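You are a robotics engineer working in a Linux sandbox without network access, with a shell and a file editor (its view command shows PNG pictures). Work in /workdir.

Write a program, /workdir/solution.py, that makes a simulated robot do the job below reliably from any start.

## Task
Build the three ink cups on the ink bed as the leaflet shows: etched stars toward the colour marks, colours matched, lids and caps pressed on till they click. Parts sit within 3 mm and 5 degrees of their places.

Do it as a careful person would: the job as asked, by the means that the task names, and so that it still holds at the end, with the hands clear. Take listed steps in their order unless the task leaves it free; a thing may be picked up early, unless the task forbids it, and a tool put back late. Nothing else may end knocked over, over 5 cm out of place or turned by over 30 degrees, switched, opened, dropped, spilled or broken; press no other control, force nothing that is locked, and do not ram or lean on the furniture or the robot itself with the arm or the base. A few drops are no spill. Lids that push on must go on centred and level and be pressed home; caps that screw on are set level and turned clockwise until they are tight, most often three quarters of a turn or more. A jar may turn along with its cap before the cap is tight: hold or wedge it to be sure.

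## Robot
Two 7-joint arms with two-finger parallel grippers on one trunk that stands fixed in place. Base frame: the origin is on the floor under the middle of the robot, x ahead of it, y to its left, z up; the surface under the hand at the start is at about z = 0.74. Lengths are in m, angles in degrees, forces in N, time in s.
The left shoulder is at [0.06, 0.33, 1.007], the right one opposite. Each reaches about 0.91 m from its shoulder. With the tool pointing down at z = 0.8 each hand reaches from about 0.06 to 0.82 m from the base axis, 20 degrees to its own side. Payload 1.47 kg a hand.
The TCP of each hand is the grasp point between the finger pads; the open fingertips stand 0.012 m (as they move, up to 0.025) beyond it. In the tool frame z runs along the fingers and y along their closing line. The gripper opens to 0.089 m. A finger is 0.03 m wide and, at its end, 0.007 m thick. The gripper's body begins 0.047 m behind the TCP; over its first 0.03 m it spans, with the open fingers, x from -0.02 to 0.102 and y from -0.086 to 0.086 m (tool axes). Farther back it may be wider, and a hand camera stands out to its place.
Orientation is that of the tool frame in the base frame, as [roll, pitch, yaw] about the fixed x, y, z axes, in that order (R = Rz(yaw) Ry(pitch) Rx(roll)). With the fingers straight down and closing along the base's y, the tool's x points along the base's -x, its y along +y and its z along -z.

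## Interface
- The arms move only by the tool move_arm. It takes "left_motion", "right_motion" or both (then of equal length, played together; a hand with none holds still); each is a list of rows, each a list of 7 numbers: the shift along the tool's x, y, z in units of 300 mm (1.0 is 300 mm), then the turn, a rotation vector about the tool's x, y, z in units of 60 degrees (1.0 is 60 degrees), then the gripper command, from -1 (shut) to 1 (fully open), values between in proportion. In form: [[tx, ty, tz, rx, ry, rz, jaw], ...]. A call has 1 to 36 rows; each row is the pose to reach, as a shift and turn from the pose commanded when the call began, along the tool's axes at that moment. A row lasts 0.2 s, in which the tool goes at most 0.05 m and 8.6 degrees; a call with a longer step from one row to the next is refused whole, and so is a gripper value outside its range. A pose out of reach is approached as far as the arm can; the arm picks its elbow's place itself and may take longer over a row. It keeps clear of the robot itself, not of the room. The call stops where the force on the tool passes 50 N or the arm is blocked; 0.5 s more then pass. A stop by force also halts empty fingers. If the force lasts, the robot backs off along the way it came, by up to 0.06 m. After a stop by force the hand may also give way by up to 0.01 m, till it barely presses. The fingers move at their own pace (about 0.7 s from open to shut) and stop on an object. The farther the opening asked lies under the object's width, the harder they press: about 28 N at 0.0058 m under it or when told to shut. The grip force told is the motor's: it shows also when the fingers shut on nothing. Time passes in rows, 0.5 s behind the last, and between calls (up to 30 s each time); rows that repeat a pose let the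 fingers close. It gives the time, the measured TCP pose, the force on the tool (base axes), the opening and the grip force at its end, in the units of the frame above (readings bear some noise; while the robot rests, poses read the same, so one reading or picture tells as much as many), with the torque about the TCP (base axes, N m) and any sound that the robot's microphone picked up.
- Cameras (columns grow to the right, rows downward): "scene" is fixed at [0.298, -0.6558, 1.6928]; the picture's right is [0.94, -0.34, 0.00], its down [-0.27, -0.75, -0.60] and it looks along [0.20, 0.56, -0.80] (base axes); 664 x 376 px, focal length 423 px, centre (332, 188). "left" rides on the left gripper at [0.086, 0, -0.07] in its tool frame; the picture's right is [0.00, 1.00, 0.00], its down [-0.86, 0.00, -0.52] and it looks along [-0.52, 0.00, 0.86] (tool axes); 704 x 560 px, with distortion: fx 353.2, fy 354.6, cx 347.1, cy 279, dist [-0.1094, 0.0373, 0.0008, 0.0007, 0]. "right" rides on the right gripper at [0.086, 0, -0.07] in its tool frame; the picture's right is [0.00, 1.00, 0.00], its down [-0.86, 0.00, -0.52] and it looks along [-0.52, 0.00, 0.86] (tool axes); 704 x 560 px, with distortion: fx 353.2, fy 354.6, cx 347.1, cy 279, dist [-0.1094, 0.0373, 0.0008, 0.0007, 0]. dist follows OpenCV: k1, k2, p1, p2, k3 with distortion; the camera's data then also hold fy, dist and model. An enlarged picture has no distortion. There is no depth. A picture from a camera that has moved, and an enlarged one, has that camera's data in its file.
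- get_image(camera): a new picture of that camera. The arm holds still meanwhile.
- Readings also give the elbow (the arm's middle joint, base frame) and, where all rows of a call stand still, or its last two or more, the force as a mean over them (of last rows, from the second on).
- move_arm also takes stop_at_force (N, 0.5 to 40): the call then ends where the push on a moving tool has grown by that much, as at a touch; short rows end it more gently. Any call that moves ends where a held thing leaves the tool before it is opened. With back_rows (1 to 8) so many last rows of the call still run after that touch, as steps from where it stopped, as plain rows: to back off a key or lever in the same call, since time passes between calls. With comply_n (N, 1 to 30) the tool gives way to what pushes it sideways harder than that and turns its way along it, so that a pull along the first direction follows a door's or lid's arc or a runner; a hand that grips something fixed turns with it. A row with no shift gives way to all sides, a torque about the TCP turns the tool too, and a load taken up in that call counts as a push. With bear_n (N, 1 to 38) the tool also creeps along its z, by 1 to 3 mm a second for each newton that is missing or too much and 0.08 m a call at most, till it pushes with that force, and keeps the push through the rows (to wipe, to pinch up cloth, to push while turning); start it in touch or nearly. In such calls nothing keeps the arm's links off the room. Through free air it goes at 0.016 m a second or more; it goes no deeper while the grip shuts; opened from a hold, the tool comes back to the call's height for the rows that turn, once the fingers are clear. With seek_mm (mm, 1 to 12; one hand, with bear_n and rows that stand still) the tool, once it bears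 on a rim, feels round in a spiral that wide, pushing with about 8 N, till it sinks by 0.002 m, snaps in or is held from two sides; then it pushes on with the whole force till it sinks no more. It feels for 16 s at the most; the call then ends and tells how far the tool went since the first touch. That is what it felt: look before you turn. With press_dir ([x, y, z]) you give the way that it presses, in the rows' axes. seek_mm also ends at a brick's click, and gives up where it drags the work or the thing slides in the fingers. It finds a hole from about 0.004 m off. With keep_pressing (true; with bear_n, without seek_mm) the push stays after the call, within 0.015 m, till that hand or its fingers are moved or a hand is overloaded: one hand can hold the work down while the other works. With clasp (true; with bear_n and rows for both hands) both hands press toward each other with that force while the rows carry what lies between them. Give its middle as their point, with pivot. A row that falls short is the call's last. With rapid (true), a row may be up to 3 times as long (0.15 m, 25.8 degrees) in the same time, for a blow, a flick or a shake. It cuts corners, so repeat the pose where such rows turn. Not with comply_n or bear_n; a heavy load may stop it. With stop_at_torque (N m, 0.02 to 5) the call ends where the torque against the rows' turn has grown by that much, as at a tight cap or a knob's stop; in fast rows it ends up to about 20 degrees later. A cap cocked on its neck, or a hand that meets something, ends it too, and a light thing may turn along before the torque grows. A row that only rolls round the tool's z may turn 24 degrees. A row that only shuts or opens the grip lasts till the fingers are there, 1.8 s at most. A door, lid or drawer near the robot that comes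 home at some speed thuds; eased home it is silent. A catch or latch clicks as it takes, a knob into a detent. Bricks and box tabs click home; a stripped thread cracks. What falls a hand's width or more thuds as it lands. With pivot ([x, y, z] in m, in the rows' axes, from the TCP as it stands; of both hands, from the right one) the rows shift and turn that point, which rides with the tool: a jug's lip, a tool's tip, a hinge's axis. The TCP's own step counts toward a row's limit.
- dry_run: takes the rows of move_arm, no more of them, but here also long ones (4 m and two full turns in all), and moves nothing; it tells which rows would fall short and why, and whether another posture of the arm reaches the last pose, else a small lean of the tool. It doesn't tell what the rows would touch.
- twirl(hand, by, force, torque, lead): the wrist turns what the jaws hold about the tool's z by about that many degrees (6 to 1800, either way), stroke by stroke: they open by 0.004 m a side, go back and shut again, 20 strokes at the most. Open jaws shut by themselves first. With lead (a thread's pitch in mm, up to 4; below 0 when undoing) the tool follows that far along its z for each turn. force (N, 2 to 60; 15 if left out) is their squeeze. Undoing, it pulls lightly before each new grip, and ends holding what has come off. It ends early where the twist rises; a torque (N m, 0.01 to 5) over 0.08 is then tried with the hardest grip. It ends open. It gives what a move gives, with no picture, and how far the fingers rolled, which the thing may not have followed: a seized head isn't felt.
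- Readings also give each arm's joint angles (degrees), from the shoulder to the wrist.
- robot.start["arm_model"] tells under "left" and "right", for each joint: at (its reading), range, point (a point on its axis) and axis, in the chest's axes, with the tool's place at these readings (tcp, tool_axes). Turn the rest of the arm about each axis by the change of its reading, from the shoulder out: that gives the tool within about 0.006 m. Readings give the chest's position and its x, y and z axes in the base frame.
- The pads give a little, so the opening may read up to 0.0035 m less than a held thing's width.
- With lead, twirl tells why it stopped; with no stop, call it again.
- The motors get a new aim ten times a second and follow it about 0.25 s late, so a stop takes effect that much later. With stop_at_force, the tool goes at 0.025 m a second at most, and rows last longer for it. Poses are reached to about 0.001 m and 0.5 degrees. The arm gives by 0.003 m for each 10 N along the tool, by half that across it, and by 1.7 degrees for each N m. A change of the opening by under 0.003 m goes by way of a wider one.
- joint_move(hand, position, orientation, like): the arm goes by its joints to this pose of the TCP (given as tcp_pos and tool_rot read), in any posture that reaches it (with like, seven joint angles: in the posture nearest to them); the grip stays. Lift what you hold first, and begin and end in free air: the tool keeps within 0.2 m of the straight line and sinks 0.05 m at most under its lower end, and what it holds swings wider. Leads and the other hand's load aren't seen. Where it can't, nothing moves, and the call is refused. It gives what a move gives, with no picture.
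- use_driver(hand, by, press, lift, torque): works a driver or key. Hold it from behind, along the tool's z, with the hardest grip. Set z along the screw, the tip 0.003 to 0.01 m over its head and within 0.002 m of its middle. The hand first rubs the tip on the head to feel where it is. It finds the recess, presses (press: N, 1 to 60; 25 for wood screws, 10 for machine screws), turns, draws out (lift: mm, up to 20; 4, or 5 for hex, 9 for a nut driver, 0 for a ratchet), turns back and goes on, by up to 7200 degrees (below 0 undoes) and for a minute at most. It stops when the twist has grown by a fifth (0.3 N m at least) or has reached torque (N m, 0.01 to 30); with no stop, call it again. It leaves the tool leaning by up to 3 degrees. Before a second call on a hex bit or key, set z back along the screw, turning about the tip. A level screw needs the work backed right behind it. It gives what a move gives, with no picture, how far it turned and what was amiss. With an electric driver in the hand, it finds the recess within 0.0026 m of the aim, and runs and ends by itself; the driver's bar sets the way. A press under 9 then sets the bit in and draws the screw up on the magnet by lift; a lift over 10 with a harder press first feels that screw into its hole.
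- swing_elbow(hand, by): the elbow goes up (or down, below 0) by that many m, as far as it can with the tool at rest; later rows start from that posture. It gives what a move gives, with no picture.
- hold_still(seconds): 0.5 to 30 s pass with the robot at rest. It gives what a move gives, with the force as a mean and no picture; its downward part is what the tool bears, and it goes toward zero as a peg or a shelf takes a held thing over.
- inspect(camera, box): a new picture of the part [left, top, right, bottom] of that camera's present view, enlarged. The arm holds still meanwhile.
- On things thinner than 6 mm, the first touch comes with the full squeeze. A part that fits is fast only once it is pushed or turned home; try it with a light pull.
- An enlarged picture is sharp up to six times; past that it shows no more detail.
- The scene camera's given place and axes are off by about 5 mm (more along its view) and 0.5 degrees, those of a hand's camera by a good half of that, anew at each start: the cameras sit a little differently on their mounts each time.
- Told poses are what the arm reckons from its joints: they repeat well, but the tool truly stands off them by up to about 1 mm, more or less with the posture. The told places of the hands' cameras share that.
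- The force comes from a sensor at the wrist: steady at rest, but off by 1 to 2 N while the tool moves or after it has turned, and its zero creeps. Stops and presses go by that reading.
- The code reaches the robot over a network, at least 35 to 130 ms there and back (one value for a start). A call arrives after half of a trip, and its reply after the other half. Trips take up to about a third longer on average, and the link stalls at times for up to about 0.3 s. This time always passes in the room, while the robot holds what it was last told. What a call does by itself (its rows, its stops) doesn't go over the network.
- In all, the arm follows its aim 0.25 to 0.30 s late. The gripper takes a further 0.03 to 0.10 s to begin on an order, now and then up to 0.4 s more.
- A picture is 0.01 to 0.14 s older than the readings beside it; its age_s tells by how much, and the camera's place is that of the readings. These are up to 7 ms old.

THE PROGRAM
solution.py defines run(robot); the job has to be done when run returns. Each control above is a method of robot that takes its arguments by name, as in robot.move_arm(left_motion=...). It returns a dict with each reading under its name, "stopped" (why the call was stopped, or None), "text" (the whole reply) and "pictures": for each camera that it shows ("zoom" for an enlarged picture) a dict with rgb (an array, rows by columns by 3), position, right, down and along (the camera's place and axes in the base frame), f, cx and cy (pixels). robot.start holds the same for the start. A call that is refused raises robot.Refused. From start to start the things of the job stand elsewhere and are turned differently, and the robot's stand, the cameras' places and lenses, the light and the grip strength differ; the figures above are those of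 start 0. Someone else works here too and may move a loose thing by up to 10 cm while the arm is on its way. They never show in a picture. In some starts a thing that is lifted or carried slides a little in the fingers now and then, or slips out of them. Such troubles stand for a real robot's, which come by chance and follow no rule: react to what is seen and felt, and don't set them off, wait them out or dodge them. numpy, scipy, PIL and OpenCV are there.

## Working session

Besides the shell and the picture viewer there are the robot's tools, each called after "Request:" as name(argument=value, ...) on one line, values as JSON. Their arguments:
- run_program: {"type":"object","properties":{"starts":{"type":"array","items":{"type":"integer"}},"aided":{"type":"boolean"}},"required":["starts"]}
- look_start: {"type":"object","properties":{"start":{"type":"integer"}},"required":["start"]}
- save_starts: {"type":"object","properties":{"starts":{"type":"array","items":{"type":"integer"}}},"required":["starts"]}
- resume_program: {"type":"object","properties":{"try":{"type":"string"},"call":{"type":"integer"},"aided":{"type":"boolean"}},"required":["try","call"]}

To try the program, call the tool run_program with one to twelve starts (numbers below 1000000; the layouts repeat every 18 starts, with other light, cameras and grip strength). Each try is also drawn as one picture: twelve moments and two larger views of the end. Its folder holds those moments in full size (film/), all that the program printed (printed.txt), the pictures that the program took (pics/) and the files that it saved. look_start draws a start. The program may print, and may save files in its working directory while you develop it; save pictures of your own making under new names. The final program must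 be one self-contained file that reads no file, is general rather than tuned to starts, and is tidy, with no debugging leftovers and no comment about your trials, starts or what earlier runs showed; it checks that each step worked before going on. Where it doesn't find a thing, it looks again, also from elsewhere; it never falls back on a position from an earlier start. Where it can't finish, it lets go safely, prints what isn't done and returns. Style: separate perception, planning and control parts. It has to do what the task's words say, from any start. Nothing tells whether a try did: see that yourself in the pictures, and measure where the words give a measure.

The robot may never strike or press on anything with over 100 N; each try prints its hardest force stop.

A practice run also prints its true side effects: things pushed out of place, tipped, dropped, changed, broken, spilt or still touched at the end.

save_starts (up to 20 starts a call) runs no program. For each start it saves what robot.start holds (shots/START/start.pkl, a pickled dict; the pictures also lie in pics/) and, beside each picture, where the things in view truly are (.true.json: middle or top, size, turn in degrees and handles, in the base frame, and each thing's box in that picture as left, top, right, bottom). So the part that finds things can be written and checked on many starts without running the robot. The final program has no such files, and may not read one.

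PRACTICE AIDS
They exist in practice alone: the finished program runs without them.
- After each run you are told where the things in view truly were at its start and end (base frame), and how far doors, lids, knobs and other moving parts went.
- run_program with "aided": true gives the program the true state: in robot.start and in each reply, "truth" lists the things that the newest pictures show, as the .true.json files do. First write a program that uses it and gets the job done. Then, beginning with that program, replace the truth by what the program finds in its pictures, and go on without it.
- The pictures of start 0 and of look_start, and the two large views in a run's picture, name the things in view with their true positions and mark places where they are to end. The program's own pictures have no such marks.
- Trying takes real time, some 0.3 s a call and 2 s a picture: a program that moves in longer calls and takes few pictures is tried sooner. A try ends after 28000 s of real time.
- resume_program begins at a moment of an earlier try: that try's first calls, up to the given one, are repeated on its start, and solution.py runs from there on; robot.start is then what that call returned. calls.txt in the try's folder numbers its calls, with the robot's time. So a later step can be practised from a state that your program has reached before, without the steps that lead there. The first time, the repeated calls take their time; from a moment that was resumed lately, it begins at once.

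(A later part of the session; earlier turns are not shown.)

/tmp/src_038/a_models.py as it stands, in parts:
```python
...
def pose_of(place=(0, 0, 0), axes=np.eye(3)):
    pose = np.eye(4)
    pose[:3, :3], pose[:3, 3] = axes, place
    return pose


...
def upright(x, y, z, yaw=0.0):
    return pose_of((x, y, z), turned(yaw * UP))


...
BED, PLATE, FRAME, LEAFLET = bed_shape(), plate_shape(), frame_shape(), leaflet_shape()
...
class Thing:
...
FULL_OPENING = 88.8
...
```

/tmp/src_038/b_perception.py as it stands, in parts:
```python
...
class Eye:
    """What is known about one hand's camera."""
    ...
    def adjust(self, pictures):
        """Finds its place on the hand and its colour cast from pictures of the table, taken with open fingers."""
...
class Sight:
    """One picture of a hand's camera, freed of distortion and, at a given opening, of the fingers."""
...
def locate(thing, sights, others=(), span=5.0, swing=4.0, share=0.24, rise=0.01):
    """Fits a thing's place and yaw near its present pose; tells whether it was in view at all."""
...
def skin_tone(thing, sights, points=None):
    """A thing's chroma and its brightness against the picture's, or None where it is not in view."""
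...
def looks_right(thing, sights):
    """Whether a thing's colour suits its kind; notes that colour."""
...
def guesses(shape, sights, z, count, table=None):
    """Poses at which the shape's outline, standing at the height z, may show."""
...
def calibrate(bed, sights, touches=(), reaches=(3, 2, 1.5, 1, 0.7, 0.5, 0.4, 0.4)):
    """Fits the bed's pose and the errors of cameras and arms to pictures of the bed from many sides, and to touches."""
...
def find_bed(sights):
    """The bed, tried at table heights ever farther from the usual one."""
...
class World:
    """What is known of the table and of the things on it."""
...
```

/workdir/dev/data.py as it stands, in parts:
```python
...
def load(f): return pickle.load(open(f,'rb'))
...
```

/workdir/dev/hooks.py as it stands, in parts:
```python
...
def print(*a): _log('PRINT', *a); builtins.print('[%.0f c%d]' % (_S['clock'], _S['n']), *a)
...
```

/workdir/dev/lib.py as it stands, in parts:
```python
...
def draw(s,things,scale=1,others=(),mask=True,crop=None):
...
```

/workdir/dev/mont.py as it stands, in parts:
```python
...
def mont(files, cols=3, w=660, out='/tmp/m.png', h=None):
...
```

Request:
run_program(starts=[134,135,136,137,138,139,140,141,142,143,144,145])

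```text
start 134: the program ran to its end; ended at 201 s after 113 calls; force stops 0; side effects: none; picture: runs/040_start134/film.png
truly, at the start (base frame, m): etched plate middle [0.656, 0.4, 0.745], turned -76.0 degrees; etched plate middle [0.561, 0.24, 0.745], turned 75.0 degrees; etched plate middle [0.491, 0.15, 0.745], turned -95.0 degrees; cup frame middle [0.783, -0.183, 0.75], turned -83.0 degrees; doctor ring middle [0.38, 0.111, 0.746], turned 173.0 degrees; doctor ring middle [0.489, 0.03, 0.746], turned 164.0 degrees; doctor ring middle [0.45, 0.427, 0.746], turned 112.0 degrees; cup barrel middle [0.443, 0.338, 0.761], turned -38.0 degrees; cup barrel middle [0.793, 0.327, 0.761], turned 25.0 degrees; cup barrel middle [0.79, 0.221, 0.761], turned 172.0 degrees; magnet core middle [0.366, -0.387, 0.767], turned -14.0 degrees; magnet core middle [0.551, -0.056, 0.767], turned -51.0 degrees; magnet core middle [0.539, -0.482, 0.767], turned 47.0 degrees; cup lid middle [0.659, -0.445, 0.755], turned 136.0 degrees; cup lid middle [0.562, -0.363, 0.755], turned 112.0 degrees; cup lid middle [0.399, -0.251, 0.755], turned 112.0 degrees
truly, at the end (base frame, m): etched plate middle [0.656, 0.4, 0.745], turned -76.0 degrees; etched plate middle [0.561, 0.24, 0.745], turned 75.0 degrees; etched plate middle [0.491, 0.15, 0.745], turned -95.0 degrees; cup frame middle [0.783, -0.183, 0.75], turned -83.0 degrees; doctor ring middle [0.38, 0.111, 0.746], turned 173.0 degrees; doctor ring middle [0.489, 0.03, 0.746], turned 164.0 degrees; doctor ring middle [0.45, 0.427, 0.746], turned 112.0 degrees; cup barrel middle [0.443, 0.338, 0.761], turned -38.0 degrees; cup barrel middle [0.793, 0.327, 0.761], turned 25.0 degrees; cup barrel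 middle [0.79, 0.221, 0.761], turned 172.0 degrees; magnet core middle [0.366, -0.387, 0.767], turned -14.0 degrees; magnet core middle [0.551, -0.056, 0.767], turned -51.0 degrees; magnet core middle [0.539, -0.482, 0.767], turned 47.0 degrees; cup lid middle [0.659, -0.445, 0.755], turned 136.0 degrees; cup lid middle [0.562, -0.363, 0.755], turned 112.0 degrees; cup lid middle [0.399, -0.251, 0.755], turned 112.0 degrees
Stopped: a plate is missing.
Not done: the plate of the left cup, the plate of the middle cup, the plate of the right cup, the frame, the ring of the left cup, the ring of the middle cup, the ring of the right cup, the barrel of the left cup, the barrel of the middle cup, the barrel of the right cup, the core of the left cup, the core of the middle cup, the core of the right cup, the lid of the left cup, the lid of the middle cup, the lid of the right cup, the cap of the left cup, the cap of the middle cup, the cap of the right cup.

start 135: the program ran to its end; ended at 904 s after 414 calls; force stops 0; side effects: none; picture: runs/040_start135/film.png
truly, at the start (base frame, m): etched plate middle [0.479, 0.33, 0.745], turned -113.0 degrees; etched plate middle [0.581, 0.217, 0.745], turned 79.0 degrees; etched plate middle [0.86, 0.215, 0.745], turned -142.0 degrees; cup frame middle [0.807, -0.066, 0.75], turned -101.0 degrees; doctor ring middle [0.512, -0.039, 0.746], turned 88.0 degrees; doctor ring middle [0.755, 0.213, 0.746], turned 80.0 degrees; doctor ring middle [0.692, 0.083, 0.746], turned 120.0 degrees; cup barrel middle [0.603, 0.346, 0.761], turned 121.0 degrees; cup barrel middle [0.696, 0.365, 0.761], turned 67.0 degrees; cup barrel middle [0.355, 0.183, 0.761], turned 129.0 degrees; magnet core middle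 [0.728, -0.445, 0.767], turned 152.0 degrees; magnet core middle [0.461, -0.58, 0.767], turned -5.0 degrees; magnet core middle [0.539, -0.374, 0.767], turned 83.0 degrees; cup lid middle [0.839, -0.297, 0.755], turned 66.0 degrees; cup lid middle [0.682, -0.315, 0.755], turned -180.0 degrees; cup lid middle [0.447, -0.186, 0.755], turned 178.0 degrees
truly, at the end (base frame, m): etched plate middle [0.65, -0.1, 0.761], turned -90.0 degrees; etched plate middle [0.65, -0.188, 0.761], turned -90.0 degrees; etched plate middle [0.65, -0.012, 0.761], turned -90.0 degrees; cup frame middle [0.674, -0.099, 0.777], turned -90.0 degrees; doctor ring middle [0.671, -0.188, 0.772], turned 74.0 degrees; doctor ring middle [0.671, -0.099, 0.772], turned 73.0 degrees; doctor ring middle [0.671, -0.012, 0.772], turned -145.0 degrees; cup barrel middle [0.671, -0.012, 0.793], turned 90.0 degrees; cup barrel middle [0.671, -0.099, 0.793], turned 27.0 degrees; cup barrel middle [0.671, -0.189, 0.793], turned 98.0 degrees; cup lid middle [0.671, -0.012, 0.824], turned 84.0 degrees; cup lid middle [0.671, -0.099, 0.824], turned -104.0 degrees; cup lid middle [0.671, -0.189, 0.824], turned 173.0 degrees; filler cap middle [0.671, -0.012, 0.841], turned -150.0 degrees; filler cap middle [0.671, -0.189, 0.841], turned -67.0 degrees; filler cap middle [0.671, -0.099, 0.841], turned -58.0 degrees
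Trying again: the fingers met something over the plate.
All three ink cups are built.

start 136: the program ran to its end; ended at 947 s after 419 calls; force stops 0; side effects: none; picture: runs/040_start136/film.png
truly, at the start (base frame, m): etched plate middle [0.598, 0.485, 0.745], turned -120.0 degrees; etched plate middle [0.485, 0.36, 0.745], turned -143.0 degrees; etched plate middle [0.514, -0.053, 0.745], turned 63.0 degrees; cup frame middle [0.829, -0.033, 0.75], turned -83.0 degrees; doctor ring middle [0.461, 0.045, 0.746], turned 71.0 degrees; doctor ring middle [0.544, 0.146, 0.746], turned 120.0 degrees; doctor ring middle [0.641, 0.307, 0.746], turned -149.0 degrees; cup barrel middle [0.715, 0.209, 0.761], turned 48.0 degrees; cup barrel middle [0.715, 0.469, 0.761], turned 78.0 degrees; cup barrel middle [0.793, 0.296, 0.761], turned -96.0 degrees; magnet core middle [0.675, -0.246, 0.767], turned 176.0 degrees; magnet core middle [0.565, -0.26, 0.767], turned -110.0 degrees; magnet core middle [0.722, -0.508, 0.767], turned 21.0 degrees; cup lid middle [0.642, -0.427, 0.755], turned 89.0 degrees; cup lid middle [0.919, -0.271, 0.755], turned 18.0 degrees; cup lid middle [0.805, -0.247, 0.755], turned 19.0 degrees
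truly, at the end (base frame, m): etched plate middle [0.65, 0.088, 0.761], turned -90.0 degrees; etched plate middle [0.65, 0.0, 0.761], turned -90.0 degrees; etched plate middle [0.65, -0.088, 0.761], turned -90.0 degrees; cup frame middle [0.673, 0.0, 0.777], turned -90.0 degrees; doctor ring middle [0.671, -0.088, 0.772], turned 45.0 degrees; doctor ring middle [0.67, 0.001, 0.772], turned 103.0 degrees; doctor ring middle [0.669, 0.088, 0.772], turned -164.0 degrees; cup barrel middle [0.669, 0.089, 0.793], turned 40.0 degrees; cup barrel middle [0.67, 0.001, 0.793], turned 38.0 degrees; cup barrel middle [0.671, -0.087, 0.793], turned -121.0 degrees; cup lid middle [0.669, 0.089, 0.824], turned 131.0 degrees; cup lid middle [0.67, 0.001, 0.824], turned 42.0 degrees; cup lid middle [0.671, -0.087, 0.824], turned 35.0 degrees
Trying again: the plate slipped out of the fingers.
Trying again: the ring slipped out of the fingers.
All three ink cups are built.

start 137: the program ran to its end; ended at 658 s after 328 calls; force stops 0; side effects: none; picture: runs/040_start137/film.png
truly, at the start (base frame, m): etched plate middle [0.767, 0.485, 0.745], turned 49.0 degrees; etched plate middle [0.889, 0.271, 0.745], turned -81.0 degrees; etched plate middle [0.464, 0.163, 0.745], turned 65.0 degrees; cup frame middle [0.787, -0.078, 0.75], turned -80.0 degrees; doctor ring middle [0.754, 0.17, 0.746], turned 2.0 degrees; doctor ring middle [0.434, 0.33, 0.746], turned -43.0 degrees; doctor ring middle [0.625, 0.451, 0.746], turned 50.0 degrees; cup barrel middle [0.572, 0.284, 0.761], turned -44.0 degrees; cup barrel middle [0.664, 0.307, 0.761], turned 159.0 degrees; cup barrel middle [0.456, 0.497, 0.761], turned -92.0 degrees; magnet core middle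 [0.751, -0.498, 0.767], turned 112.0 degrees; magnet core middle [0.752, -0.286, 0.767], turned 172.0 degrees; magnet core middle [0.582, -0.471, 0.767], turned 134.0 degrees; cup lid middle [0.423, -0.208, 0.755], turned 70.0 degrees; cup lid middle [0.561, -0.188, 0.755], turned 99.0 degrees; cup lid middle [0.798, -0.36, 0.755], turned -82.0 degrees
truly, at the end (base frame, m): etched plate middle [0.65, 0.0, 0.761], turned -90.0 degrees; etched plate middle [0.65, 0.088, 0.761], turned -90.0 degrees; etched plate middle [0.65, -0.088, 0.761], turned -90.0 degrees; cup frame middle [0.673, 0.0, 0.777], turned -90.0 degrees; doctor ring middle [0.669, -0.089, 0.772], turned 1.0 degrees; doctor ring middle [0.67, 0.001, 0.772], turned -34.0 degrees; doctor ring middle [0.669, 0.088, 0.772], turned 23.0 degrees; cup barrel middle [0.668, 0.088, 0.793], turned -50.0 degrees; cup barrel middle [0.67, 0.0, 0.793], turned 133.0 degrees; cup barrel middle [0.669, -0.089, 0.793], turned -145.0 degrees; cup lid middle [0.668, 0.088, 0.824], turned 26.0 degrees; cup lid middle [0.67, 0.0, 0.824], turned 112.0 degrees; cup lid middle [0.669, -0.089, 0.824], turned -56.0 degrees; filler cap middle [0.669, -0.089, 0.841], turned 62.0 degrees; filler cap middle [0.668, 0.088, 0.841], turned 77.0 degrees; filler cap middle [0.67, 0.0, 0.841], turned -56.0 degrees
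All three ink cups are built.

start 138: the program ran to its end; ended at 823 s after 386 calls; force stops 0; side effects: none; picture: runs/040_start138/film.png
truly, at the start (base frame, m): etched plate middle [0.542, 0.345, 0.745], turned -117.0 degrees; etched plate middle [0.48, 0.071, 0.745], turned 56.0 degrees; etched plate middle [0.44, 0.245, 0.745], turned -90.0 degrees; cup frame middle [0.816, -0.024, 0.75], turned -93.0 degrees; doctor ring middle [0.528, -0.109, 0.746], turned -1.0 degrees; doctor ring middle [0.476, 0.513, 0.746], turned 19.0 degrees; doctor ring middle [0.715, 0.289, 0.746], turned 34.0 degrees; cup barrel middle [0.764, 0.366, 0.761], turned 4.0 degrees; cup barrel middle [0.702, 0.47, 0.761], turned -47.0 degrees; cup barrel middle [0.609, 0.199, 0.761], turned -31.0 degrees; magnet core middle [0.499, -0.27, 0.767], turned 84.0 degrees; magnet core middle [0.439, -0.098, 0.767], turned -29.0 degrees; magnet core middle [0.657, -0.311, 0.767], turned 2.0 degrees; cup lid middle [0.61, -0.441, 0.755], turned -148.0 degrees; cup lid middle [0.703, -0.227, 0.755], turned 79.0 degrees; cup lid middle [0.786, -0.465, 0.755], turned -178.0 degrees
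truly, at the end (base frame, m): etched plate middle [0.65, 0.088, 0.761], turned -90.0 degrees; etched plate middle [0.65, -0.088, 0.761], turned -90.0 degrees; etched plate middle [0.65, 0.0, 0.761], turned -90.0 degrees; cup frame middle [0.673, 0.001, 0.777], turned -90.0 degrees; doctor ring middle [0.67, -0.088, 0.772], turned -14.0 degrees; doctor ring middle [0.671, 0.088, 0.772], turned -11.0 degrees; doctor ring middle [0.67, 0.0, 0.772], turned 50.0 degrees; cup barrel middle [0.67, 0.088, 0.793], turned -12.0 degrees; cup barrel middle [0.671, 0.0, 0.793], turned -70.0 degrees; cup barrel middle [0.67, -0.089, 0.793], turned -44.0 degrees; magnet core middle [0.671, 0.0, 0.801], turned 56.0 degrees; cup lid middle [0.67, 0.088, 0.824], turned -101.0 degrees; cup lid middle [0.671, 0.0, 0.824], turned 95.0 degrees; cup lid middle [0.67, -0.089, 0.824], turned -147.0 degrees; filler cap middle [0.67, -0.089, 0.841], turned -35.0 degrees; filler cap middle [0.671, 0.0, 0.841], turned -51.0 degrees
Trying again: the fingers did not shut on the plate.
All three ink cups are built.

start 139: the program ran to its end; ended at 735 s after 360 calls; force stops 0; side effects: none; picture: runs/040_start139/film.png
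truly, at the start (base frame, m): etched plate middle [0.451, 0.377, 0.745], turned 164.0 degrees; etched plate middle [0.63, 0.329, 0.745], turned 109.0 degrees; etched plate middle [0.501, 0.142, 0.745], turned -86.0 degrees; cup frame middle [0.78, 0.018, 0.75], turned -97.0 degrees; doctor ring middle [0.653, 0.222, 0.746], turned 9.0 degrees; doctor ring middle [0.511, -0.038, 0.746], turned 177.0 degrees; doctor ring middle [0.566, 0.498, 0.746], turned -176.0 degrees; cup barrel middle [0.755, 0.225, 0.761], turned 166.0 degrees; cup barrel middle [0.774, 0.307, 0.761], turned 76.0 degrees; cup barrel middle [0.758, 0.445, 0.761], turned 35.0 degrees; magnet core middle [0.642, -0.284, 0.767], turned 82.0 degrees; magnet core middle [0.793, -0.3, 0.767], turned -68.0 degrees; magnet core middle [0.669, -0.378, 0.767], turned 173.0 degrees; cup lid middle [0.783, -0.408, 0.755], turned 68.0 degrees; cup lid middle [0.429, -0.043, 0.755], turned 42.0 degrees; cup lid middle [0.818, -0.212, 0.755], turned 98.0 degrees
truly, at the end (base frame, m): etched plate middle [0.65, 0.001, 0.761], turned -90.0 degrees; etched plate middle [0.65, 0.089, 0.761], turned -90.0 degrees; etched plate middle [0.65, -0.088, 0.761], turned -90.0 degrees; cup frame middle [0.673, 0.0, 0.777], turned -90.0 degrees; doctor ring middle [0.669, 0.0, 0.772], turned -33.0 degrees; doctor ring middle [0.67, -0.088, 0.772], turned 169.0 degrees; doctor ring middle [0.67, 0.088, 0.772], turned 160.0 degrees; cup barrel middle [0.67, 0.088, 0.793], turned 158.0 degrees; cup barrel middle [0.669, 0.0, 0.793], turned 46.0 degrees; cup barrel middle [0.67, -0.088, 0.793], turned -6.0 degrees; magnet core middle [0.669, 0.0, 0.801], turned -43.0 degrees; magnet core middle [0.67, -0.087, 0.801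], turned -158.0 degrees; cup lid middle [0.67, 0.088, 0.824], turned 105.0 degrees; cup lid middle [0.669, 0.0, 0.824], turned 56.0 degrees; cup lid middle [0.67, -0.088, 0.824], turned 114.0 degrees; filler cap middle [0.669, 0.0, 0.841], turned -118.0 degrees
All three ink cups are built.

start 140: the program ran to its end; ended at 686 s after 344 calls; force stops 0; side effects: none; picture: runs/040_start140/film.png
truly, at the start (base frame, m): etched plate middle [0.461, 0.446, 0.745], turned -109.0 degrees; etched plate middle [0.555, 0.269, 0.745], turned 4.0 degrees; etched plate middle [0.504, -0.015, 0.745], turned 157.0 degrees; cup frame middle [0.773, 0.004, 0.75], turned -96.0 degrees; doctor ring middle [0.455, 0.119, 0.746], turned -36.0 degrees; doctor ring middle [0.677, 0.339, 0.746], turned 77.0 degrees; doctor ring middle [0.747, 0.502, 0.746], turned 70.0 degrees; cup barrel middle [0.822, 0.376, 0.761], turned -74.0 degrees; cup barrel middle [0.772, 0.231, 0.761], turned 54.0 degrees; cup barrel middle [0.374, 0.289, 0.761], turned 15.0 degrees; magnet core middle [0.447, -0.428, 0.767], turned 133.0 degrees; magnet core middle [0.394, -0.207, 0.767], turned 38.0 degrees; magnet core middle [0.47, -0.13, 0.767], turned -142.0 degrees; cup lid middle [0.547, -0.287, 0.755], turned -38.0 degrees; cup lid middle [0.584, -0.433, 0.755], turned -116.0 degrees; cup lid middle [0.659, -0.258, 0.755], turned -32.0 degrees
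truly, at the end (base frame, m): etched plate middle [0.65, 0.088, 0.761], turned -90.0 degrees; etched plate middle [0.65, 0.0, 0.761], turned -90.0 degrees; etched plate middle [0.65, -0.088, 0.761], turned -90.0 degrees; cup frame middle [0.672, 0.0, 0.777], turned -90.0 degrees; doctor ring middle [0.67, -0.088, 0.772], turned -62.0 degrees; doctor ring middle [0.668, -0.001, 0.772], turned 79.0 degrees; doctor ring middle [0.669, 0.088, 0.772], turned 52.0 degrees; cup barrel middle [0.669, 0.088, 0.793], turned -95.0 degrees; cup barrel middle [0.668, -0.001, 0.793], turned 31.0 degrees; cup barrel middle [0.669, -0.088, 0.793], turned 111.0 degrees; magnet core middle [0.669, 0.089, 0.801], turned -124.0 degrees; cup lid middle [0.669, 0.088, 0.824], turned -14.0 degrees; cup lid middle [0.668, -0.001, 0.824], turned -69.0 degrees; cup lid middle [0.669, -0.088, 0.824], turned -17.0 degrees; filler cap middle [0.668, -0.001, 0.841], turned -101.0 degrees; filler cap middle [0.669, -0.088, 0.841], turned -6.0 degrees
All three ink cups are built.

start 141: the program ran to its end; ended at 832 s after 401 calls; force stops 0; side effects: none; picture: runs/040_start141/film.png
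truly, at the start (base frame, m): etched plate middle [0.47, 0.139, 0.745], turned 170.0 degrees; etched plate middle [0.636, 0.085, 0.745], turned -26.0 degrees; etched plate middle [0.491, -0.053, 0.745], turned -9.0 degrees; cup frame middle [0.78, -0.106, 0.75], turned -99.0 degrees; doctor ring middle [0.535, -0.281, 0.746], turned -170.0 degrees; doctor ring middle [0.879, 0.188, 0.746], turned 167.0 degrees; doctor ring middle [0.771, 0.132, 0.746], turned -3.0 degrees; cup barrel middle [0.638, 0.304, 0.761], turned -90.0 degrees; cup barrel middle [0.736, 0.359, 0.761], turned -49.0 degrees; cup barrel middle [0.744, 0.221, 0.761], turned 24.0 degrees; magnet core middle [0.627, -0.542, 0.767], turned 40.0 degrees; magnet core middle [0.418, -0.317, 0.767], turned -57.0 degrees; magnet core middle [0.505, -0.387, 0.767], turned 1.0 degrees; cup lid middle [0.816, -0.42, 0.755], turned -50.0 degrees; cup lid middle [0.558, -0.727, 0.755], turned 117.0 degrees; cup lid middle [0.414, -0.443, 0.755], turned -168.0 degrees
truly, at the end (base frame, m): etched plate middle [0.65, -0.112, 0.761], turned -90.0 degrees; etched plate middle [0.65, -0.2, 0.761], turned -90.0 degrees; etched plate middle [0.65, -0.288, 0.761], turned -90.0 degrees; cup frame middle [0.673, -0.199, 0.777], turned -90.0 degrees; doctor ring middle [0.67, -0.287, 0.772], turned 171.0 degrees; doctor ring middle [0.669, -0.111, 0.772], turned 175.0 degrees; doctor ring middle [0.669, -0.199, 0.772], turned -50.0 degrees; cup barrel middle [0.669, -0.111, 0.793], turned -121.0 degrees; cup barrel middle [0.669, -0.199, 0.793], turned -109.0 degrees; cup barrel middle [0.67, -0.287, 0.793], turned -32.0 degrees; magnet core middle [0.669, -0.2, 0.801], turned -50.0 degrees; cup lid middle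 [0.669, -0.111, 0.824], turned -23.0 degrees; cup lid middle [0.669, -0.199, 0.824], turned 167.0 degrees; cup lid middle [0.67, -0.287, 0.824], turned -149.0 degrees
Trying again: the fingers met something over the plate.
All three ink cups are built.

start 142: the program ran to its end; ended at 738 s after 377 calls; force stops 0; side effects: none; picture: runs/040_start142/film.png
truly, at the start (base frame, m): etched plate middle [0.612, 0.277, 0.745], turned -88.0 degrees; etched plate middle [0.682, 0.158, 0.745], turned 92.0 degrees; etched plate middle [0.467, -0.092, 0.745], turned -19.0 degrees; cup frame middle [0.8, -0.115, 0.75], turned -93.0 degrees; doctor ring middle [0.753, 0.402, 0.746], turned 47.0 degrees; doctor ring middle [0.793, 0.232, 0.746], turned 90.0 degrees; doctor ring middle [0.585, 0.088, 0.746], turned 104.0 degrees; cup barrel middle [0.447, 0.078, 0.761], turned -18.0 degrees; cup barrel middle [0.606, 0.41, 0.761], turned 95.0 degrees; cup barrel middle [0.804, 0.116, 0.761], turned 68.0 degrees; magnet core middle [0.435, -0.551, 0.767], turned -159.0 degrees; magnet core middle [0.881, -0.407, 0.767], turned -60.0 degrees; magnet core middle [0.737, -0.378, 0.767], turned -165.0 degrees; cup lid middle [0.664, -0.572, 0.755], turned 138.0 degrees; cup lid middle [0.361, -0.228, 0.755], turned 9.0 degrees; cup lid middle [0.644, -0.345, 0.755], turned 130.0 degrees
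truly, at the end (base frame, m): etched plate middle [0.65, -0.1, 0.761], turned -90.0 degrees; etched plate middle [0.65, -0.011, 0.761], turned -90.0 degrees; etched plate middle [0.65, -0.188, 0.761], turned -90.0 degrees; cup frame middle [0.673, -0.1, 0.777], turned -90.0 degrees; doctor ring middle [0.669, -0.012, 0.772], turned 42.0 degrees; doctor ring middle [0.668, -0.1, 0.772], turned 78.0 degrees; doctor ring middle [0.669, -0.187, 0.772], turned 9.0 degrees; cup barrel middle [0.668, -0.012, 0.793], turned -31.0 degrees; cup barrel middle [0.669, -0.1, 0.793], turned 53.0 degrees; cup barrel middle [0.669, -0.187, 0.793], turned 43.0 degrees; cup lid middle [0.668, -0.012, 0.824], turned -168.0 degrees; cup lid middle [0.669, -0.1, 0.824], turned 13.0 degrees; cup lid middle [0.669, -0.187, 0.824], turned 138.0 degrees; filler cap middle [0.669, -0.1, 0.841], turned -47.0 degrees; filler cap middle [0.668, -0.012, 0.841], turned 21.0 degrees
All three ink cups are built.

start 143: the program ran to its end; ended at 873 s after 390 calls; force stops 0; side effects: none; picture: runs/040_start143/film.png
truly, at the start (base frame, m): etched plate middle [0.511, 0.368, 0.745], turned -4.0 degrees; etched plate middle [0.529, 0.55, 0.745], turned -75.0 degrees; etched plate middle [0.373, 0.074, 0.745], turned 1.0 degrees; cup frame middle [0.772, -0.019, 0.75], turned -83.0 degrees; doctor ring middle [0.713, 0.37, 0.746], turned 100.0 degrees; doctor ring middle [0.726, 0.181, 0.746], turned -90.0 degrees; doctor ring middle [0.727, 0.282, 0.746], turned -167.0 degrees; cup barrel middle [0.734, 0.476, 0.761], turned 25.0 degrees; cup barrel middle [0.874, 0.246, 0.761], turned -146.0 degrees; cup barrel middle [0.58, 0.206, 0.761], turned -80.0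 degrees; magnet core middle [0.546, -0.228, 0.767], turned 36.0 degrees; magnet core middle [0.692, -0.379, 0.767], turned -167.0 degrees; magnet core middle [0.459, -0.109, 0.767], turned 30.0 degrees; cup lid middle [0.842, -0.441, 0.755], turned 50.0 degrees; cup lid middle [0.517, 0.018, 0.755], turned -126.0 degrees; cup lid middle [0.742, -0.292, 0.755], turned -37.0 degrees
truly, at the end (base frame, m): etched plate middle [0.65, 0.0, 0.761], turned -91.0 degrees; etched plate middle [0.65, 0.088, 0.761], turned -90.0 degrees; etched plate middle [0.651, -0.088, 0.761], turned -90.0 degrees; cup frame middle [0.674, 0.0, 0.777], turned -90.0 degrees; doctor ring middle [0.67, 0.088, 0.772], turned 110.0 degrees; doctor ring middle [0.671, -0.087, 0.772], turned -135.0 degrees; doctor ring middle [0.671, 0.001, 0.772], turned -165.0 degrees; cup barrel middle [0.67, 0.089, 0.793], turned -5.0 degrees; cup barrel middle [0.671, 0.0, 0.793], turned -170.0 degrees; cup barrel middle [0.671, -0.088, 0.793], turned -90.0 degrees; magnet core middle [0.672, 0.0, 0.801], turned 47.0 degrees; cup lid middle [0.67, 0.089, 0.824], turned 94.0 degrees; cup lid middle [0.671, 0.0, 0.824], turned -117.0 degrees; cup lid middle [0.671, -0.088, 0.824], turned -14.0 degrees; filler cap middle [0.671, 0.0, 0.841], turned -131.0 degrees; filler cap middle [0.67, 0.089, 0.841], turned -49.0 degrees
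Trying again: the ring does not look seated.
All three ink cups are built.

start 144: the program ran to its end; ended at 908 s after 422 calls; force stops 0; side effects: none; picture: runs/040_start144/film.png
truly, at the start (base frame, m): etched plate middle [0.513, 0.463, 0.745], turned 113.0 degrees; etched plate middle [0.483, 0.337, 0.745], turned 61.0 degrees; etched plate middle [0.438, 0.101, 0.745], turned -124.0 degrees; cup frame middle [0.797, -0.165, 0.75], turned 90.0 degrees; doctor ring middle [0.83, 0.184, 0.746], turned -160.0 degrees; doctor ring middle [0.917, 0.402, 0.746], turned 39.0 degrees; doctor ring middle [0.774, 0.279, 0.746], turned 115.0 degrees; cup barrel middle [0.766, 0.071, 0.761], turned -151.0 degrees; cup barrel middle [0.559, 0.205, 0.761], turned 109.0 degrees; cup barrel middle [0.629, 0.289, 0.761], turned 113.0 degrees; magnet core middle [0.429, -0.125, 0.767], turned 79.0 degrees; magnet core middle [0.554, 0.059, 0.767], turned -145.0 degrees; magnet core middle [0.368, -0.271, 0.767], turned -131.0 degrees; cup lid middle [0.491, -0.248, 0.755], turned -110.0 degrees; cup lid middle [0.704, -0.474, 0.755], turned -33.0 degrees; cup lid middle [0.596, -0.386, 0.755], turned 125.0 degrees
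truly, at the end (base frame, m): etched plate middle [0.65, 0.088, 0.761], turned -90.0 degrees; etched plate middle [0.65, 0.0, 0.761], turned -90.0 degrees; etched plate middle [0.65, -0.088, 0.761], turned -90.0 degrees; cup frame middle [0.673, 0.0, 0.777], turned -90.0 degrees; doctor ring middle [0.669, 0.0, 0.772], turned -155.0 degrees; doctor ring middle [0.669, 0.089, 0.772], turned 21.0 degrees; doctor ring middle [0.669, -0.088, 0.772], turned 106.0 degrees; cup barrel middle [0.669, 0.089, 0.793], turned -149.0 degrees; cup barrel middle [0.669, 0.0, 0.793], turned 98.0 degrees; cup barrel middle [0.669, -0.088, 0.793], turned -107.0 degrees; magnet core middle [0.669, 0.001, 0.801], turned 104.0 degrees; cup lid middle [0.669, 0.089, 0.824], turned -86.0 degrees; cup lid middle [0.669, 0.0, 0.824], turned 4.0 degrees; cup lid middle [0.669, -0.088, 0.824], turned 160.0 degrees; filler cap middle [0.669, 0.0, 0.841], turned -80.0 degrees; filler cap middle [0.669, 0.089, 0.841], turned 31.0 degrees
Trying again: the yellow barrel slipped out of the fingers.
Trying again: the cap slipped out of the fingers.
All three ink cups are built.

start 145: the program ran to its end; ended at 772 s after 388 calls; force stops 0; side effects: none; picture: runs/040_start145/film.png
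truly, at the start (base frame, m): etched plate middle [0.417, 0.17, 0.745], turned -126.0 degrees; etched plate middle [0.832, 0.488, 0.745], turned -20.0 degrees; etched plate middle [0.553, 0.031, 0.745], turned -75.0 degrees; cup frame middle [0.833, -0.076, 0.75], turned 72.0 degrees; doctor ring middle [0.688, 0.488, 0.746], turned -35.0 degrees; doctor ring middle [0.741, 0.231, 0.746], turned -78.0 degrees; doctor ring middle [0.539, 0.429, 0.746], turned 174.0 degrees; cup barrel middle [0.833, 0.285, 0.761], turned -124.0 degrees; cup barrel middle [0.744, 0.308, 0.761], turned 20.0 degrees; cup barrel middle [0.853, 0.175, 0.761], turned 9.0 degrees; magnet core middle [0.688, -0.414, 0.767], turned 80.0 degrees; magnet core middle [0.561, -0.065, 0.767], turned -28.0 degrees; magnet core middle [0.471, -0.179, 0.767], turned -64.0 degrees; cup lid middle [0.525, -0.265, 0.755], turned -165.0 degrees; cup lid middle [0.677, -0.288, 0.755], turned 141.0 degrees; cup lid middle [0.689, -0.507, 0.755], turned -105.0 degrees
truly, at the end (base frame, m): etched plate middle [0.7, 0.0, 0.761], turned -90.0 degrees; etched plate middle [0.7, 0.088, 0.761], turned -90.0 degrees; etched plate middle [0.7, -0.088, 0.761], turned -90.0 degrees; cup frame middle [0.723, 0.001, 0.777], turned -90.0 degrees; doctor ring middle [0.721, 0.088, 0.772], turned -57.0 degrees; doctor ring middle [0.719, -0.088, 0.772], turned -45.0 degrees; doctor ring middle [0.72, 0.001, 0.772], turned 149.0 degrees; cup barrel middle [0.72, 0.088, 0.793], turned -149.0 degrees; cup barrel middle [0.72, 0.001, 0.793], turned -2.0 degrees; cup barrel middle [0.719, -0.088, 0.793], turned -16.0 degrees; magnet core middle [0.721, 0.087, 0.801], turned -11.0 degrees; magnet core middle [0.72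, 0.001, 0.801], turned -57.0 degrees; cup lid middle [0.72, 0.088, 0.824], turned -135.0 degrees; cup lid middle [0.72, 0.001, 0.824], turned 168.0 degrees; cup lid middle [0.719, -0.088, 0.824], turned -73.0 degrees; filler cap middle [0.72, 0.088, 0.841], turned -63.0 degrees
Trying again: the fingers met something over the plate.
Trying again: the plate slipped out of the fingers.
Trying again: the frame slipped out of the fingers.
All three ink cups are built.
```

```bash
cd /workdir; sed -n '/^def skin_tone/,/^def unexplained/p' src/b_perception.py; sed -n '/^class World/,/def others/p' src/b_perception.py; ls runs/040_start134/pics | grep png | tr '\n' ' '; sed -n '/^class Eye/,/def tool/p' src/b_perception.py
```

```text
def skin_tone(thing, sights, points=None):
    """A thing's chroma and its brightness against the picture's, or None where it is not in view."""
    if points is None:
        points = thing.shape.skin if slant_of(thing.pose) < 20 else thing.shape.surface
    points, tones = carried(thing.pose, points), []
    for sight in sights:
        seen = sight.shows(points)
        if seen.mean() > 0.4:
            chroma, brightness = sight.chroma(points[seen])
            tones.append(np.r_[chroma, brightness / sight.eye.brightness])
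    return np.median(tones, 0) if tones else None


def looks_right(thing, sights):
    """Whether a thing's colour suits its kind; notes that colour."""
    tone = skin_tone(thing, sights)
    if tone is None or thing.shape is BED:
        return tone is not None
    thing.colour = colour_name(tone[:2])
    darkest, brightest = {CAP: (0, 1.0), RING: (1.15, 9), LEAFLET: (1.15, 9)}.get(thing.shape, (0, 9))
    return (thing.colour is not None) == (thing.shape in COLOURED) and darkest < tone[2] < brightest


def mark_colours(bed, sights):
    tones = [skin_tone(bed, sights, mark_points(station)) for station in STATIONS]
    return [None if tone is None else colour_name(tone[:2]) for tone in tones]


class Mosaic:
    """Pictures laid together on level planes; columns run along x, rows along y."""
    VIEW = 420

    def __init__(self, sights, cell):
        places = np.array([sight.camera[:2, 3] for sight in sights])
        self.sights, self.cell, self.corner = sights, cell, places.min(0) - self.VIEW
        self.size = ((np.ptp(places, axis=0) + 2 * self.VIEW) / cell // 6 * 6).astype(int)

    def mean(self, z, feature, depth):
        """The mean over the pictures of what feature(image, eye) gives on the plane at z."""
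        total = np.zeros((*self.size[::-1], depth), np.float32)
        count = np.zeros((*self.size[::-1], 1), np.float32)
        for sight in self.sights:
            low, high = (np.clip((sight.camera[:2, 3] + way - self.corner) / self.cell, 0, self.size).astype(int)
                         for way in (-self.VIEW, self.VIEW))
            image, clear = sight.from_above(z, self.corner + low * self.cell, tuple(high - low), self.cell)
            window = np.s_[low[1]:high[1], low[0]:high[0]]
            total[window] += feature(image, sight.eye) * clear[..., None]
            count[window] += clear[..., None]
        return total / np.maximum(count, 1)


def table_coloured(image, eye):
    brightness = image.mean(2, keepdims=True) / eye.brightness
    tinge = np.linalg.norm(chroma_of(image) - eye.tint, axis=2, keepdims=True)
    return (tinge < 0.16) & (brightness > 0.5) & (brightness < 1.7)


def find_table(sights, z):
    mosaic = Mosaic(sights, 4.0)
    bare = (mosaic.mean(z, table_coloured, 1)[..., 0] > 0.5).astype(np.uint8)
    bare = cv2.morphologyEx(bare, cv2.MORPH_OPEN, np.ones((9, 9), np.uint8))
    largest = max(cv2.findContours(bare, cv2.RETR_EXTERNAL, cv2.CHAIN_APPROX_SIMPLE)[0], key=cv2.contourArea)
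    outline = cv2.convexHull(cv2.approxPolyDP(cv2.convexHull(largest), 1.5, True))[:, 0]
    return Table(z, mosaic.corner + outline * mosaic.cell)


def guesses(shape, sights, z, count, table=None):
    """Poses at which the shape's outline, standing at the height z, may show."""
    mosaic, shrink = Mosaic(sights, 1.25), 1 if shape.is_round else 2 if shape is PLATE else 3
    edges = cv2.resize(mosaic.mean(z + shape.level, lambda image, eye: edge_field(image), 2), None,
                       fx=1 / shrink, fy=1 / shrink, interpolation=cv2.INTER_AREA)
    cell = mosaic.cell * shrink
    layers, half = cv2.split(edges), int(shape.radius / cell) + 2
    yaws = [0] if shape.is_round else np.arange(-90, 90, 7.5 if shape is PLATE else 2.5)
    best, best_yaw = np.full(edges.shape[:2], -1, np.float32), np.zeros(edges.shape[:2])
    for yaw in yaws:
        points, tangents = (part @ turned(yaw * UP).T for part in np.split(shape.outline, 2, 1))
        column, row = np.rint(points[:, :2] / cell + half).astype(int).T
        kernel = np.zeros((2 * half + 1, 2 * half + 1, 2), np.float32)
        np.add.at(kernel, (row, column), -doubled(tangents) / len(points))
        score = sum(cv2.filter2D(layer, -1, kernel[..., k], borderType=cv2.BORDER_CONSTANT)
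                    for k, layer in enumerate(layers))
        best_yaw[score > best] = yaw
        best = np.maximum(best, score)
    poses = []
    while len(poses) < count and best.max() > 0.15:
        row, column = np.unravel_index(best.argmax(), best.shape)
        place = mosaic.corner + np.array([column, row]) * cell + (cell - mosaic.cell) / 2
        if table is None or table.margin(place) > 15:
            poses.append(upright(*place, z, best_yaw[row, column]))
        cv2.circle(best, (int(column), int(row)), int(min(shape.radius, 30) / cell), 0, -1)
    return poses


def candidates(shape, sights, z, count, table=None, others=()):
    """Upright things of one shape that the pictures show, the clearest first."""
    found = []
    for pose in guesses(shape, sights, z, count, table):
        ways = [pose] if shape.is_round or shape is LEAFLET else [pose, pose @ upright(0, 0, 0, 180)]
        span = 3.0 if shape.is_round else 20.0 if shape is LEAFLET else 8.0
        things = [Thing(shape, way) for way in ways]
        things = [thing for thing in things if locate(thing, sights, others, span)]
        if things:
            thing = max(things, key=lambda option: option.score)
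            if looks_right(thing, sights):
                found.append(thing)
    return sorted(found, key=lambda thing: -thing.score)


def take_stock(wanted, sights, table, known):
    """Finds up to so many things of each wanted shape on the table, beside the known ones."""
    options = []
    for shape, count in wanted.items():
        alike = sum(thing.shape is shape for thing in known)
        options += candidates(shape, sights, table.z, count + alike + 4, table, known)
    found = []
    for option in sorted(options, key=lambda thing: -thing.score):
        apart = not any(thing.covers(option) or option.covers(thing) for thing in known + found)
        missing = sum(thing.shape is option.shape for thing in found) < wanted[option.shape]
        if option.score > CLEAR and apart and missing:
            found.append(option)
    return found


def unexplained(sight, things):
class World:
    """What is known of the table and of the things on it."""

    def __init__(self, bed, sights):
        self.bed, self.table = bed, find_table(sights, bed.pose[2, 3] - BED_HEIGHT)
        self.marks = mark_colours(bed, sights)
        self.things = [bed]
        self.seated = {(BED, None): bed}        # by shape and station
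        self.stayed = set()                     # things that seemed to be gone and were not
        self.restock(sights)

    def seat_of(self, step):
        return self.seated[step.base_key].pose @ upright(*step.place)

    def add_to_work(self, part, step):
        part.pose, part.built, part.lost = self.seat_of(step), True, False
        self.seated[step.key] = part

    def loose(self):
        return [thing for thing in self.things if not thing.built and thing.shape is not LEAFLET]

    def lost(self):
        """The things whose places are in doubt, the topmost first."""
        return sorted((thing for thing in self.things if thing.lost), key=lambda thing: -thing.middle[2])

    def parts_for(self, step):
        colour = self.marks[step.station] if step.shape in COLOURED else None
        return [part for part in self.loose() if part.shape is step.shape and part.colour == colour]

    def wanting(self):
        """How many things of each shape were never seen."""
        counts = {shape: count - sum(thing.shape is shape for thing in self.things) for shape, count in STOCK.items()}
        return {shape: count for shape, count in counts.items() if count > 0}

    def restock(self, sights):
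        """Searches pictures for upright things that were never seen."""
        self.things += take_stock(self.wanting(), sights, self.table, self.things)

    def others(self, thing):
000_left.png 000_right.png 000_scene.png 006_left.png 008_left.png 011_left.png 013_left.png 015_left.png 018_left.png 021_right.png 024_right.png 026_right.png 028_right.png 031_right.png 033_right.png 037_left.png 039_left.png 042_left.png 045_right.png 048_right.png 050_right.png 053_right.png 055_right.png 076_left.png 078_left.png 081_left.png 083_left.png 085_left.png 088_left.png 092_right.png 095_right.png 097_right.png 099_right.png 101_right.png 104_right.png 109_left.png 111_left.png 113_left.png 115_left.png 118_left.png 120_left.png 124_right.png 127_right.png 129_right.png 131_right.png 133_right.png 136_right.png class Eye:
    """What is known about one hand's camera."""

    def __init__(self, mount):
        self.told_mount = mount         # its pose in the tool's frame, as the robot tells it
        self.mount = mount              # and as it was found to be
        self.offset = np.zeros(3)       # how far the hand stands off its told places, in the base frame
        self.shift = np.zeros(3)        # and further in its own frame
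        self.swivel = np.eye(4)         # how it is turned against them
        self.tint = np.zeros(2)         # the chroma that the table has in it
        self.brightness = 100.0         # and the table's brightness

    def adjust(self, pictures):
        """Finds its place on the hand and its colour cast from pictures of the table, taken with open fingers."""
        steady = Sight(dict(pictures[0], rgb=np.median([picture['rgb'] for picture in pictures], 0)), self)
        fingers = Thing(FINGERTIPS, steady.tool)
        traces = [Trace(steady, fingers)]
        right, down, along = steady.camera[:3, :3].T
        slide(fingers, traces, np.vstack([grid(7, 0.55, right, down) + along * depth for depth in range(-14, 15)]))
        refine(fingers, traces, steady.tool, (3, 3, 3, 0.001, 0.001, 0.001), (0.6, 0.4, 0.3))
        if fingers.score > 0.5:
            self.mount = inverse(fingers.pose) @ steady.camera
        table = np.median(steady.image[steady.clear > 0], 0)
        self.tint, self.brightness = chroma_of(table), table.mean()


class Sight:
    """One picture of a hand's camera, freed of distortion and, at a given opening, of the fingers."""

    def __init__(self, picture, eye, opening=None):
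        self.eye, self.told_tool = eye, camera_pose(picture) @ inverse(eye.told_mount)
        self.f, self.centre = float(picture['f']), np.array([picture['cx'], picture['cy']]) - 0.5
        image = np.asarray(picture['rgb'], np.float32)
        self.clear = np.ones(image.shape[:2], np.uint8)
        if picture.get('dist') is not None:
            margin = 24
            maps = undistortion((self.f, picture['fy'], *self.centre, *picture['dist']), image.shape[:2], margin)
            image = cv2.remap(image, *maps, cv2.INTER_CUBIC)
            self.clear = cv2.remap(self.clear, *maps, cv2.INTER_NEAREST)
            self.centre = self.centre + margin
        self.image = cv2.GaussianBlur(np.maximum(image, 0), (0, 0), 0.7)
        for piece in [] if opening is None else finger_pieces(opening) + [PALM.corners()]:
            cv2.fillConvexPoly(self.clear, self.hull(carried(self.tool, piece)), 0)
        self.clear = cv2.erode(self.clear, np.ones((9, 9), np.uint8), borderValue=0)
        self.field = edge_field(self.image) * self.clear[..., None]

    @property
    def tool(self):
```

```bash
cd /workdir/dev; cat > t52.py <<'E'
from lib import *
import json
def raw_pic(run,name):
    d=json.load(open(f'/workdir/runs/{run}/pics/{name}.json')); d['rgb']=cv2.imread(f'/workdir/runs/{run}/pics/{name}.png')[...,::-1]
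    return d
def mount0(p):
    # told mount from a start picture (tool straight down)
    return None
def survey_of(run):
    names=sorted(os.path.basename(f)[:-4] for f in glob.glob(f'/workdir/runs/{run}/pics/*.png') if '000_' not in f)
    eyes={}; S={}
    for h,first in (('left',names[:6]),('right',names[6:12])):
        told=pose_of((86,0,-70),np.array([[0,1,0],[-0.8563,0,-0.5165],[-0.5165,0,0.8563]]).T)
        eyes[h]=Eye(told); eyes[h].adjust([raw_pic(run,n) for n in first])
    return names,eyes
import os
if __name__=='__main__':
    run='040_start134'; names,eyes=survey_of(run)
    S=[Sight(raw_pic(run,n),eyes[n[4:]],FULL_OPENING) for n in names]
    print({h:(e.tint,e.brightness) for h,e in eyes.items()})
    bed=find_bed(S[:12]); print(bed.pose[:3,3],bed.score)
    sights=S[:12]+S[15:17]; angled=S[12:15]+S[17:20]
    calibrate(bed,sights+angled); w=World(bed,sights)
    print(w.marks,[(str(t),t.pose[:2,3].round().tolist(),round(float(t.score),2)) for t in w.things]); print(w.table.outline)
    for SS in (sights,S[20:32],S[32:]):
      for pose in guesses(PLATE,SS,w.table.z,7,w.table):
        ts=[Thing(PLATE,p) for p in (pose,pose@upright(0,0,0,180))]; ts=[t for t in ts if locate(t,SS,[bed],8.0)]
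        if ts:
            t=max(ts,key=lambda t:t.score); print(t.pose[:2,3].round(),round(t.score,2),looks_right(t,SS),t.colour,skin_tone(t,SS))
      print()
    mont([draw(s,w.things) for s in sights[:6]],3,620,'/tmp/m.png')
E
OMP_NUM_THREADS=1 python3 t52.py; sed -n '/^def chroma_of/,/^class Trace/p' ../src/b_perception.py; grep -n -A4 "^HUES" ../src/*.py
```

```text
{'left': (array([-0., -0.], dtype=float32), np.float32(254.85156)), 'right': (array([-0.09,  0.04], dtype=float32), np.float32(122.000175))}
[ 652.66 -102.18  755.99] 0.5601266828956053
['red', 'blue', 'yellow'] [('bed', [651.0, -100.0], 0.56), ('cap', [784.0, -420.0], 0.85), ('red lid', [659.0, -445.0], 0.8), ('blue lid', [562.0, -364.0], 0.77), ('yellow lid', [399.0, -251.0], 0.75), ('core', [366.0, -388.0], 0.71), ('frame', [783.0, -184.0], 0.68), ('core', [539.0, -482.0], 0.67), ('cap', [542.0, -151.0], 0.63), ('blue barrel', [793.0, 325.0], 0.57), ('cap', [432.0, -180.0], 0.55), ('red barrel', [443.0, 336.0], 0.47), ('core', [552.0, -55.0], 0.43), ('yellow barrel', [790.0, 219.0], 0.42), ('plate', [655.0, 399.0], 0.39)]
[[ 979.69 -797.16]
 [1039.69 -753.16]
 [1043.69  594.84]
 [ 371.69  594.84]
 [ 219.69  546.84]
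 [ 183.69  514.84]
 [ 223.69 -693.16]
 [ 251.69 -753.16]
 [ 359.69 -797.16]]
[689.   4.] 0.62 True None [ 0.01 -0.04  0.86]
[ 904. -112.] 0.26 True None [ 0.16 -0.18  0.91]
[655. 399.] 0.39 True None [-0.02  0.02  0.97]
[ 692. -201.] 0.44 True None [ 0.11 -0.14  0.49]
[ 846. -142.] 0.2 True None [-0.01  0.01  0.96]
[492. 149.] 0.29 True None [0. 0. 1.]
[236. 156.] 0.21 True None [-0. -0.  1.]

[ 845. -129.] 0.21 True None [-0.01  0.01  0.85]
[655. 399.] 0.31 True None [-0.  0.  1.]
[560. 238.] 0.25 True None [0. 0. 1.]
[ 850. -166.] 0.22 True None [-0.01  0.01  0.89]
[ 803. -285.] 0.25 True None [ 0.03 -0.02  1.03]
[ 886. -764.] 0.15 True None [-0.01  0.01  1.16]
[ 258. -297.] 0.2 True None [-0.02  0.02  0.93]

[655. 399.] 0.31 True None [-0.  0.  1.]
[ 845. -127.] 0.22 True None [-0.01  0.01  0.84]
[ 850. -165.] 0.21 True None [-0.01  0.01  0.86]
[ 803. -285.] 0.25 True None [ 0.05 -0.02  1.01]
[559. 239.] 0.25 True None [-0. -0.  1.]
[844. -97.] 0.2 True None [-0.    0.    0.92]
[ 528. -767.] 0.2 True None [-0.    0.    1.26]

def chroma_of(rgb):
    logs = np.log(np.asarray(rgb) + 8.0)
    return logs[..., ::2] - logs[..., 1:2]


HUES = {'red': (1.0, -0.03), 'yellow': (0.3, -0.95), 'blue': (-0.48, 0.88)}


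def colour_name(chroma):
    name = max(HUES, key=lambda hue: chroma @ HUES[hue])
    return name if chroma @ HUES[name] > (0.2 if name == 'blue' else 0.45) else None


class Trace:
../src/b_perception.py:150:HUES = {'red': (1.0, -0.03), 'yellow': (0.3, -0.95), 'blue': (-0.48, 0.88)}
../src/b_perception.py-151-
../src/b_perception.py-152-
../src/b_perception.py-153-def colour_name(chroma):
../src/b_perception.py-154-    name = max(HUES, key=lambda hue: chroma @ HUES[hue])
```

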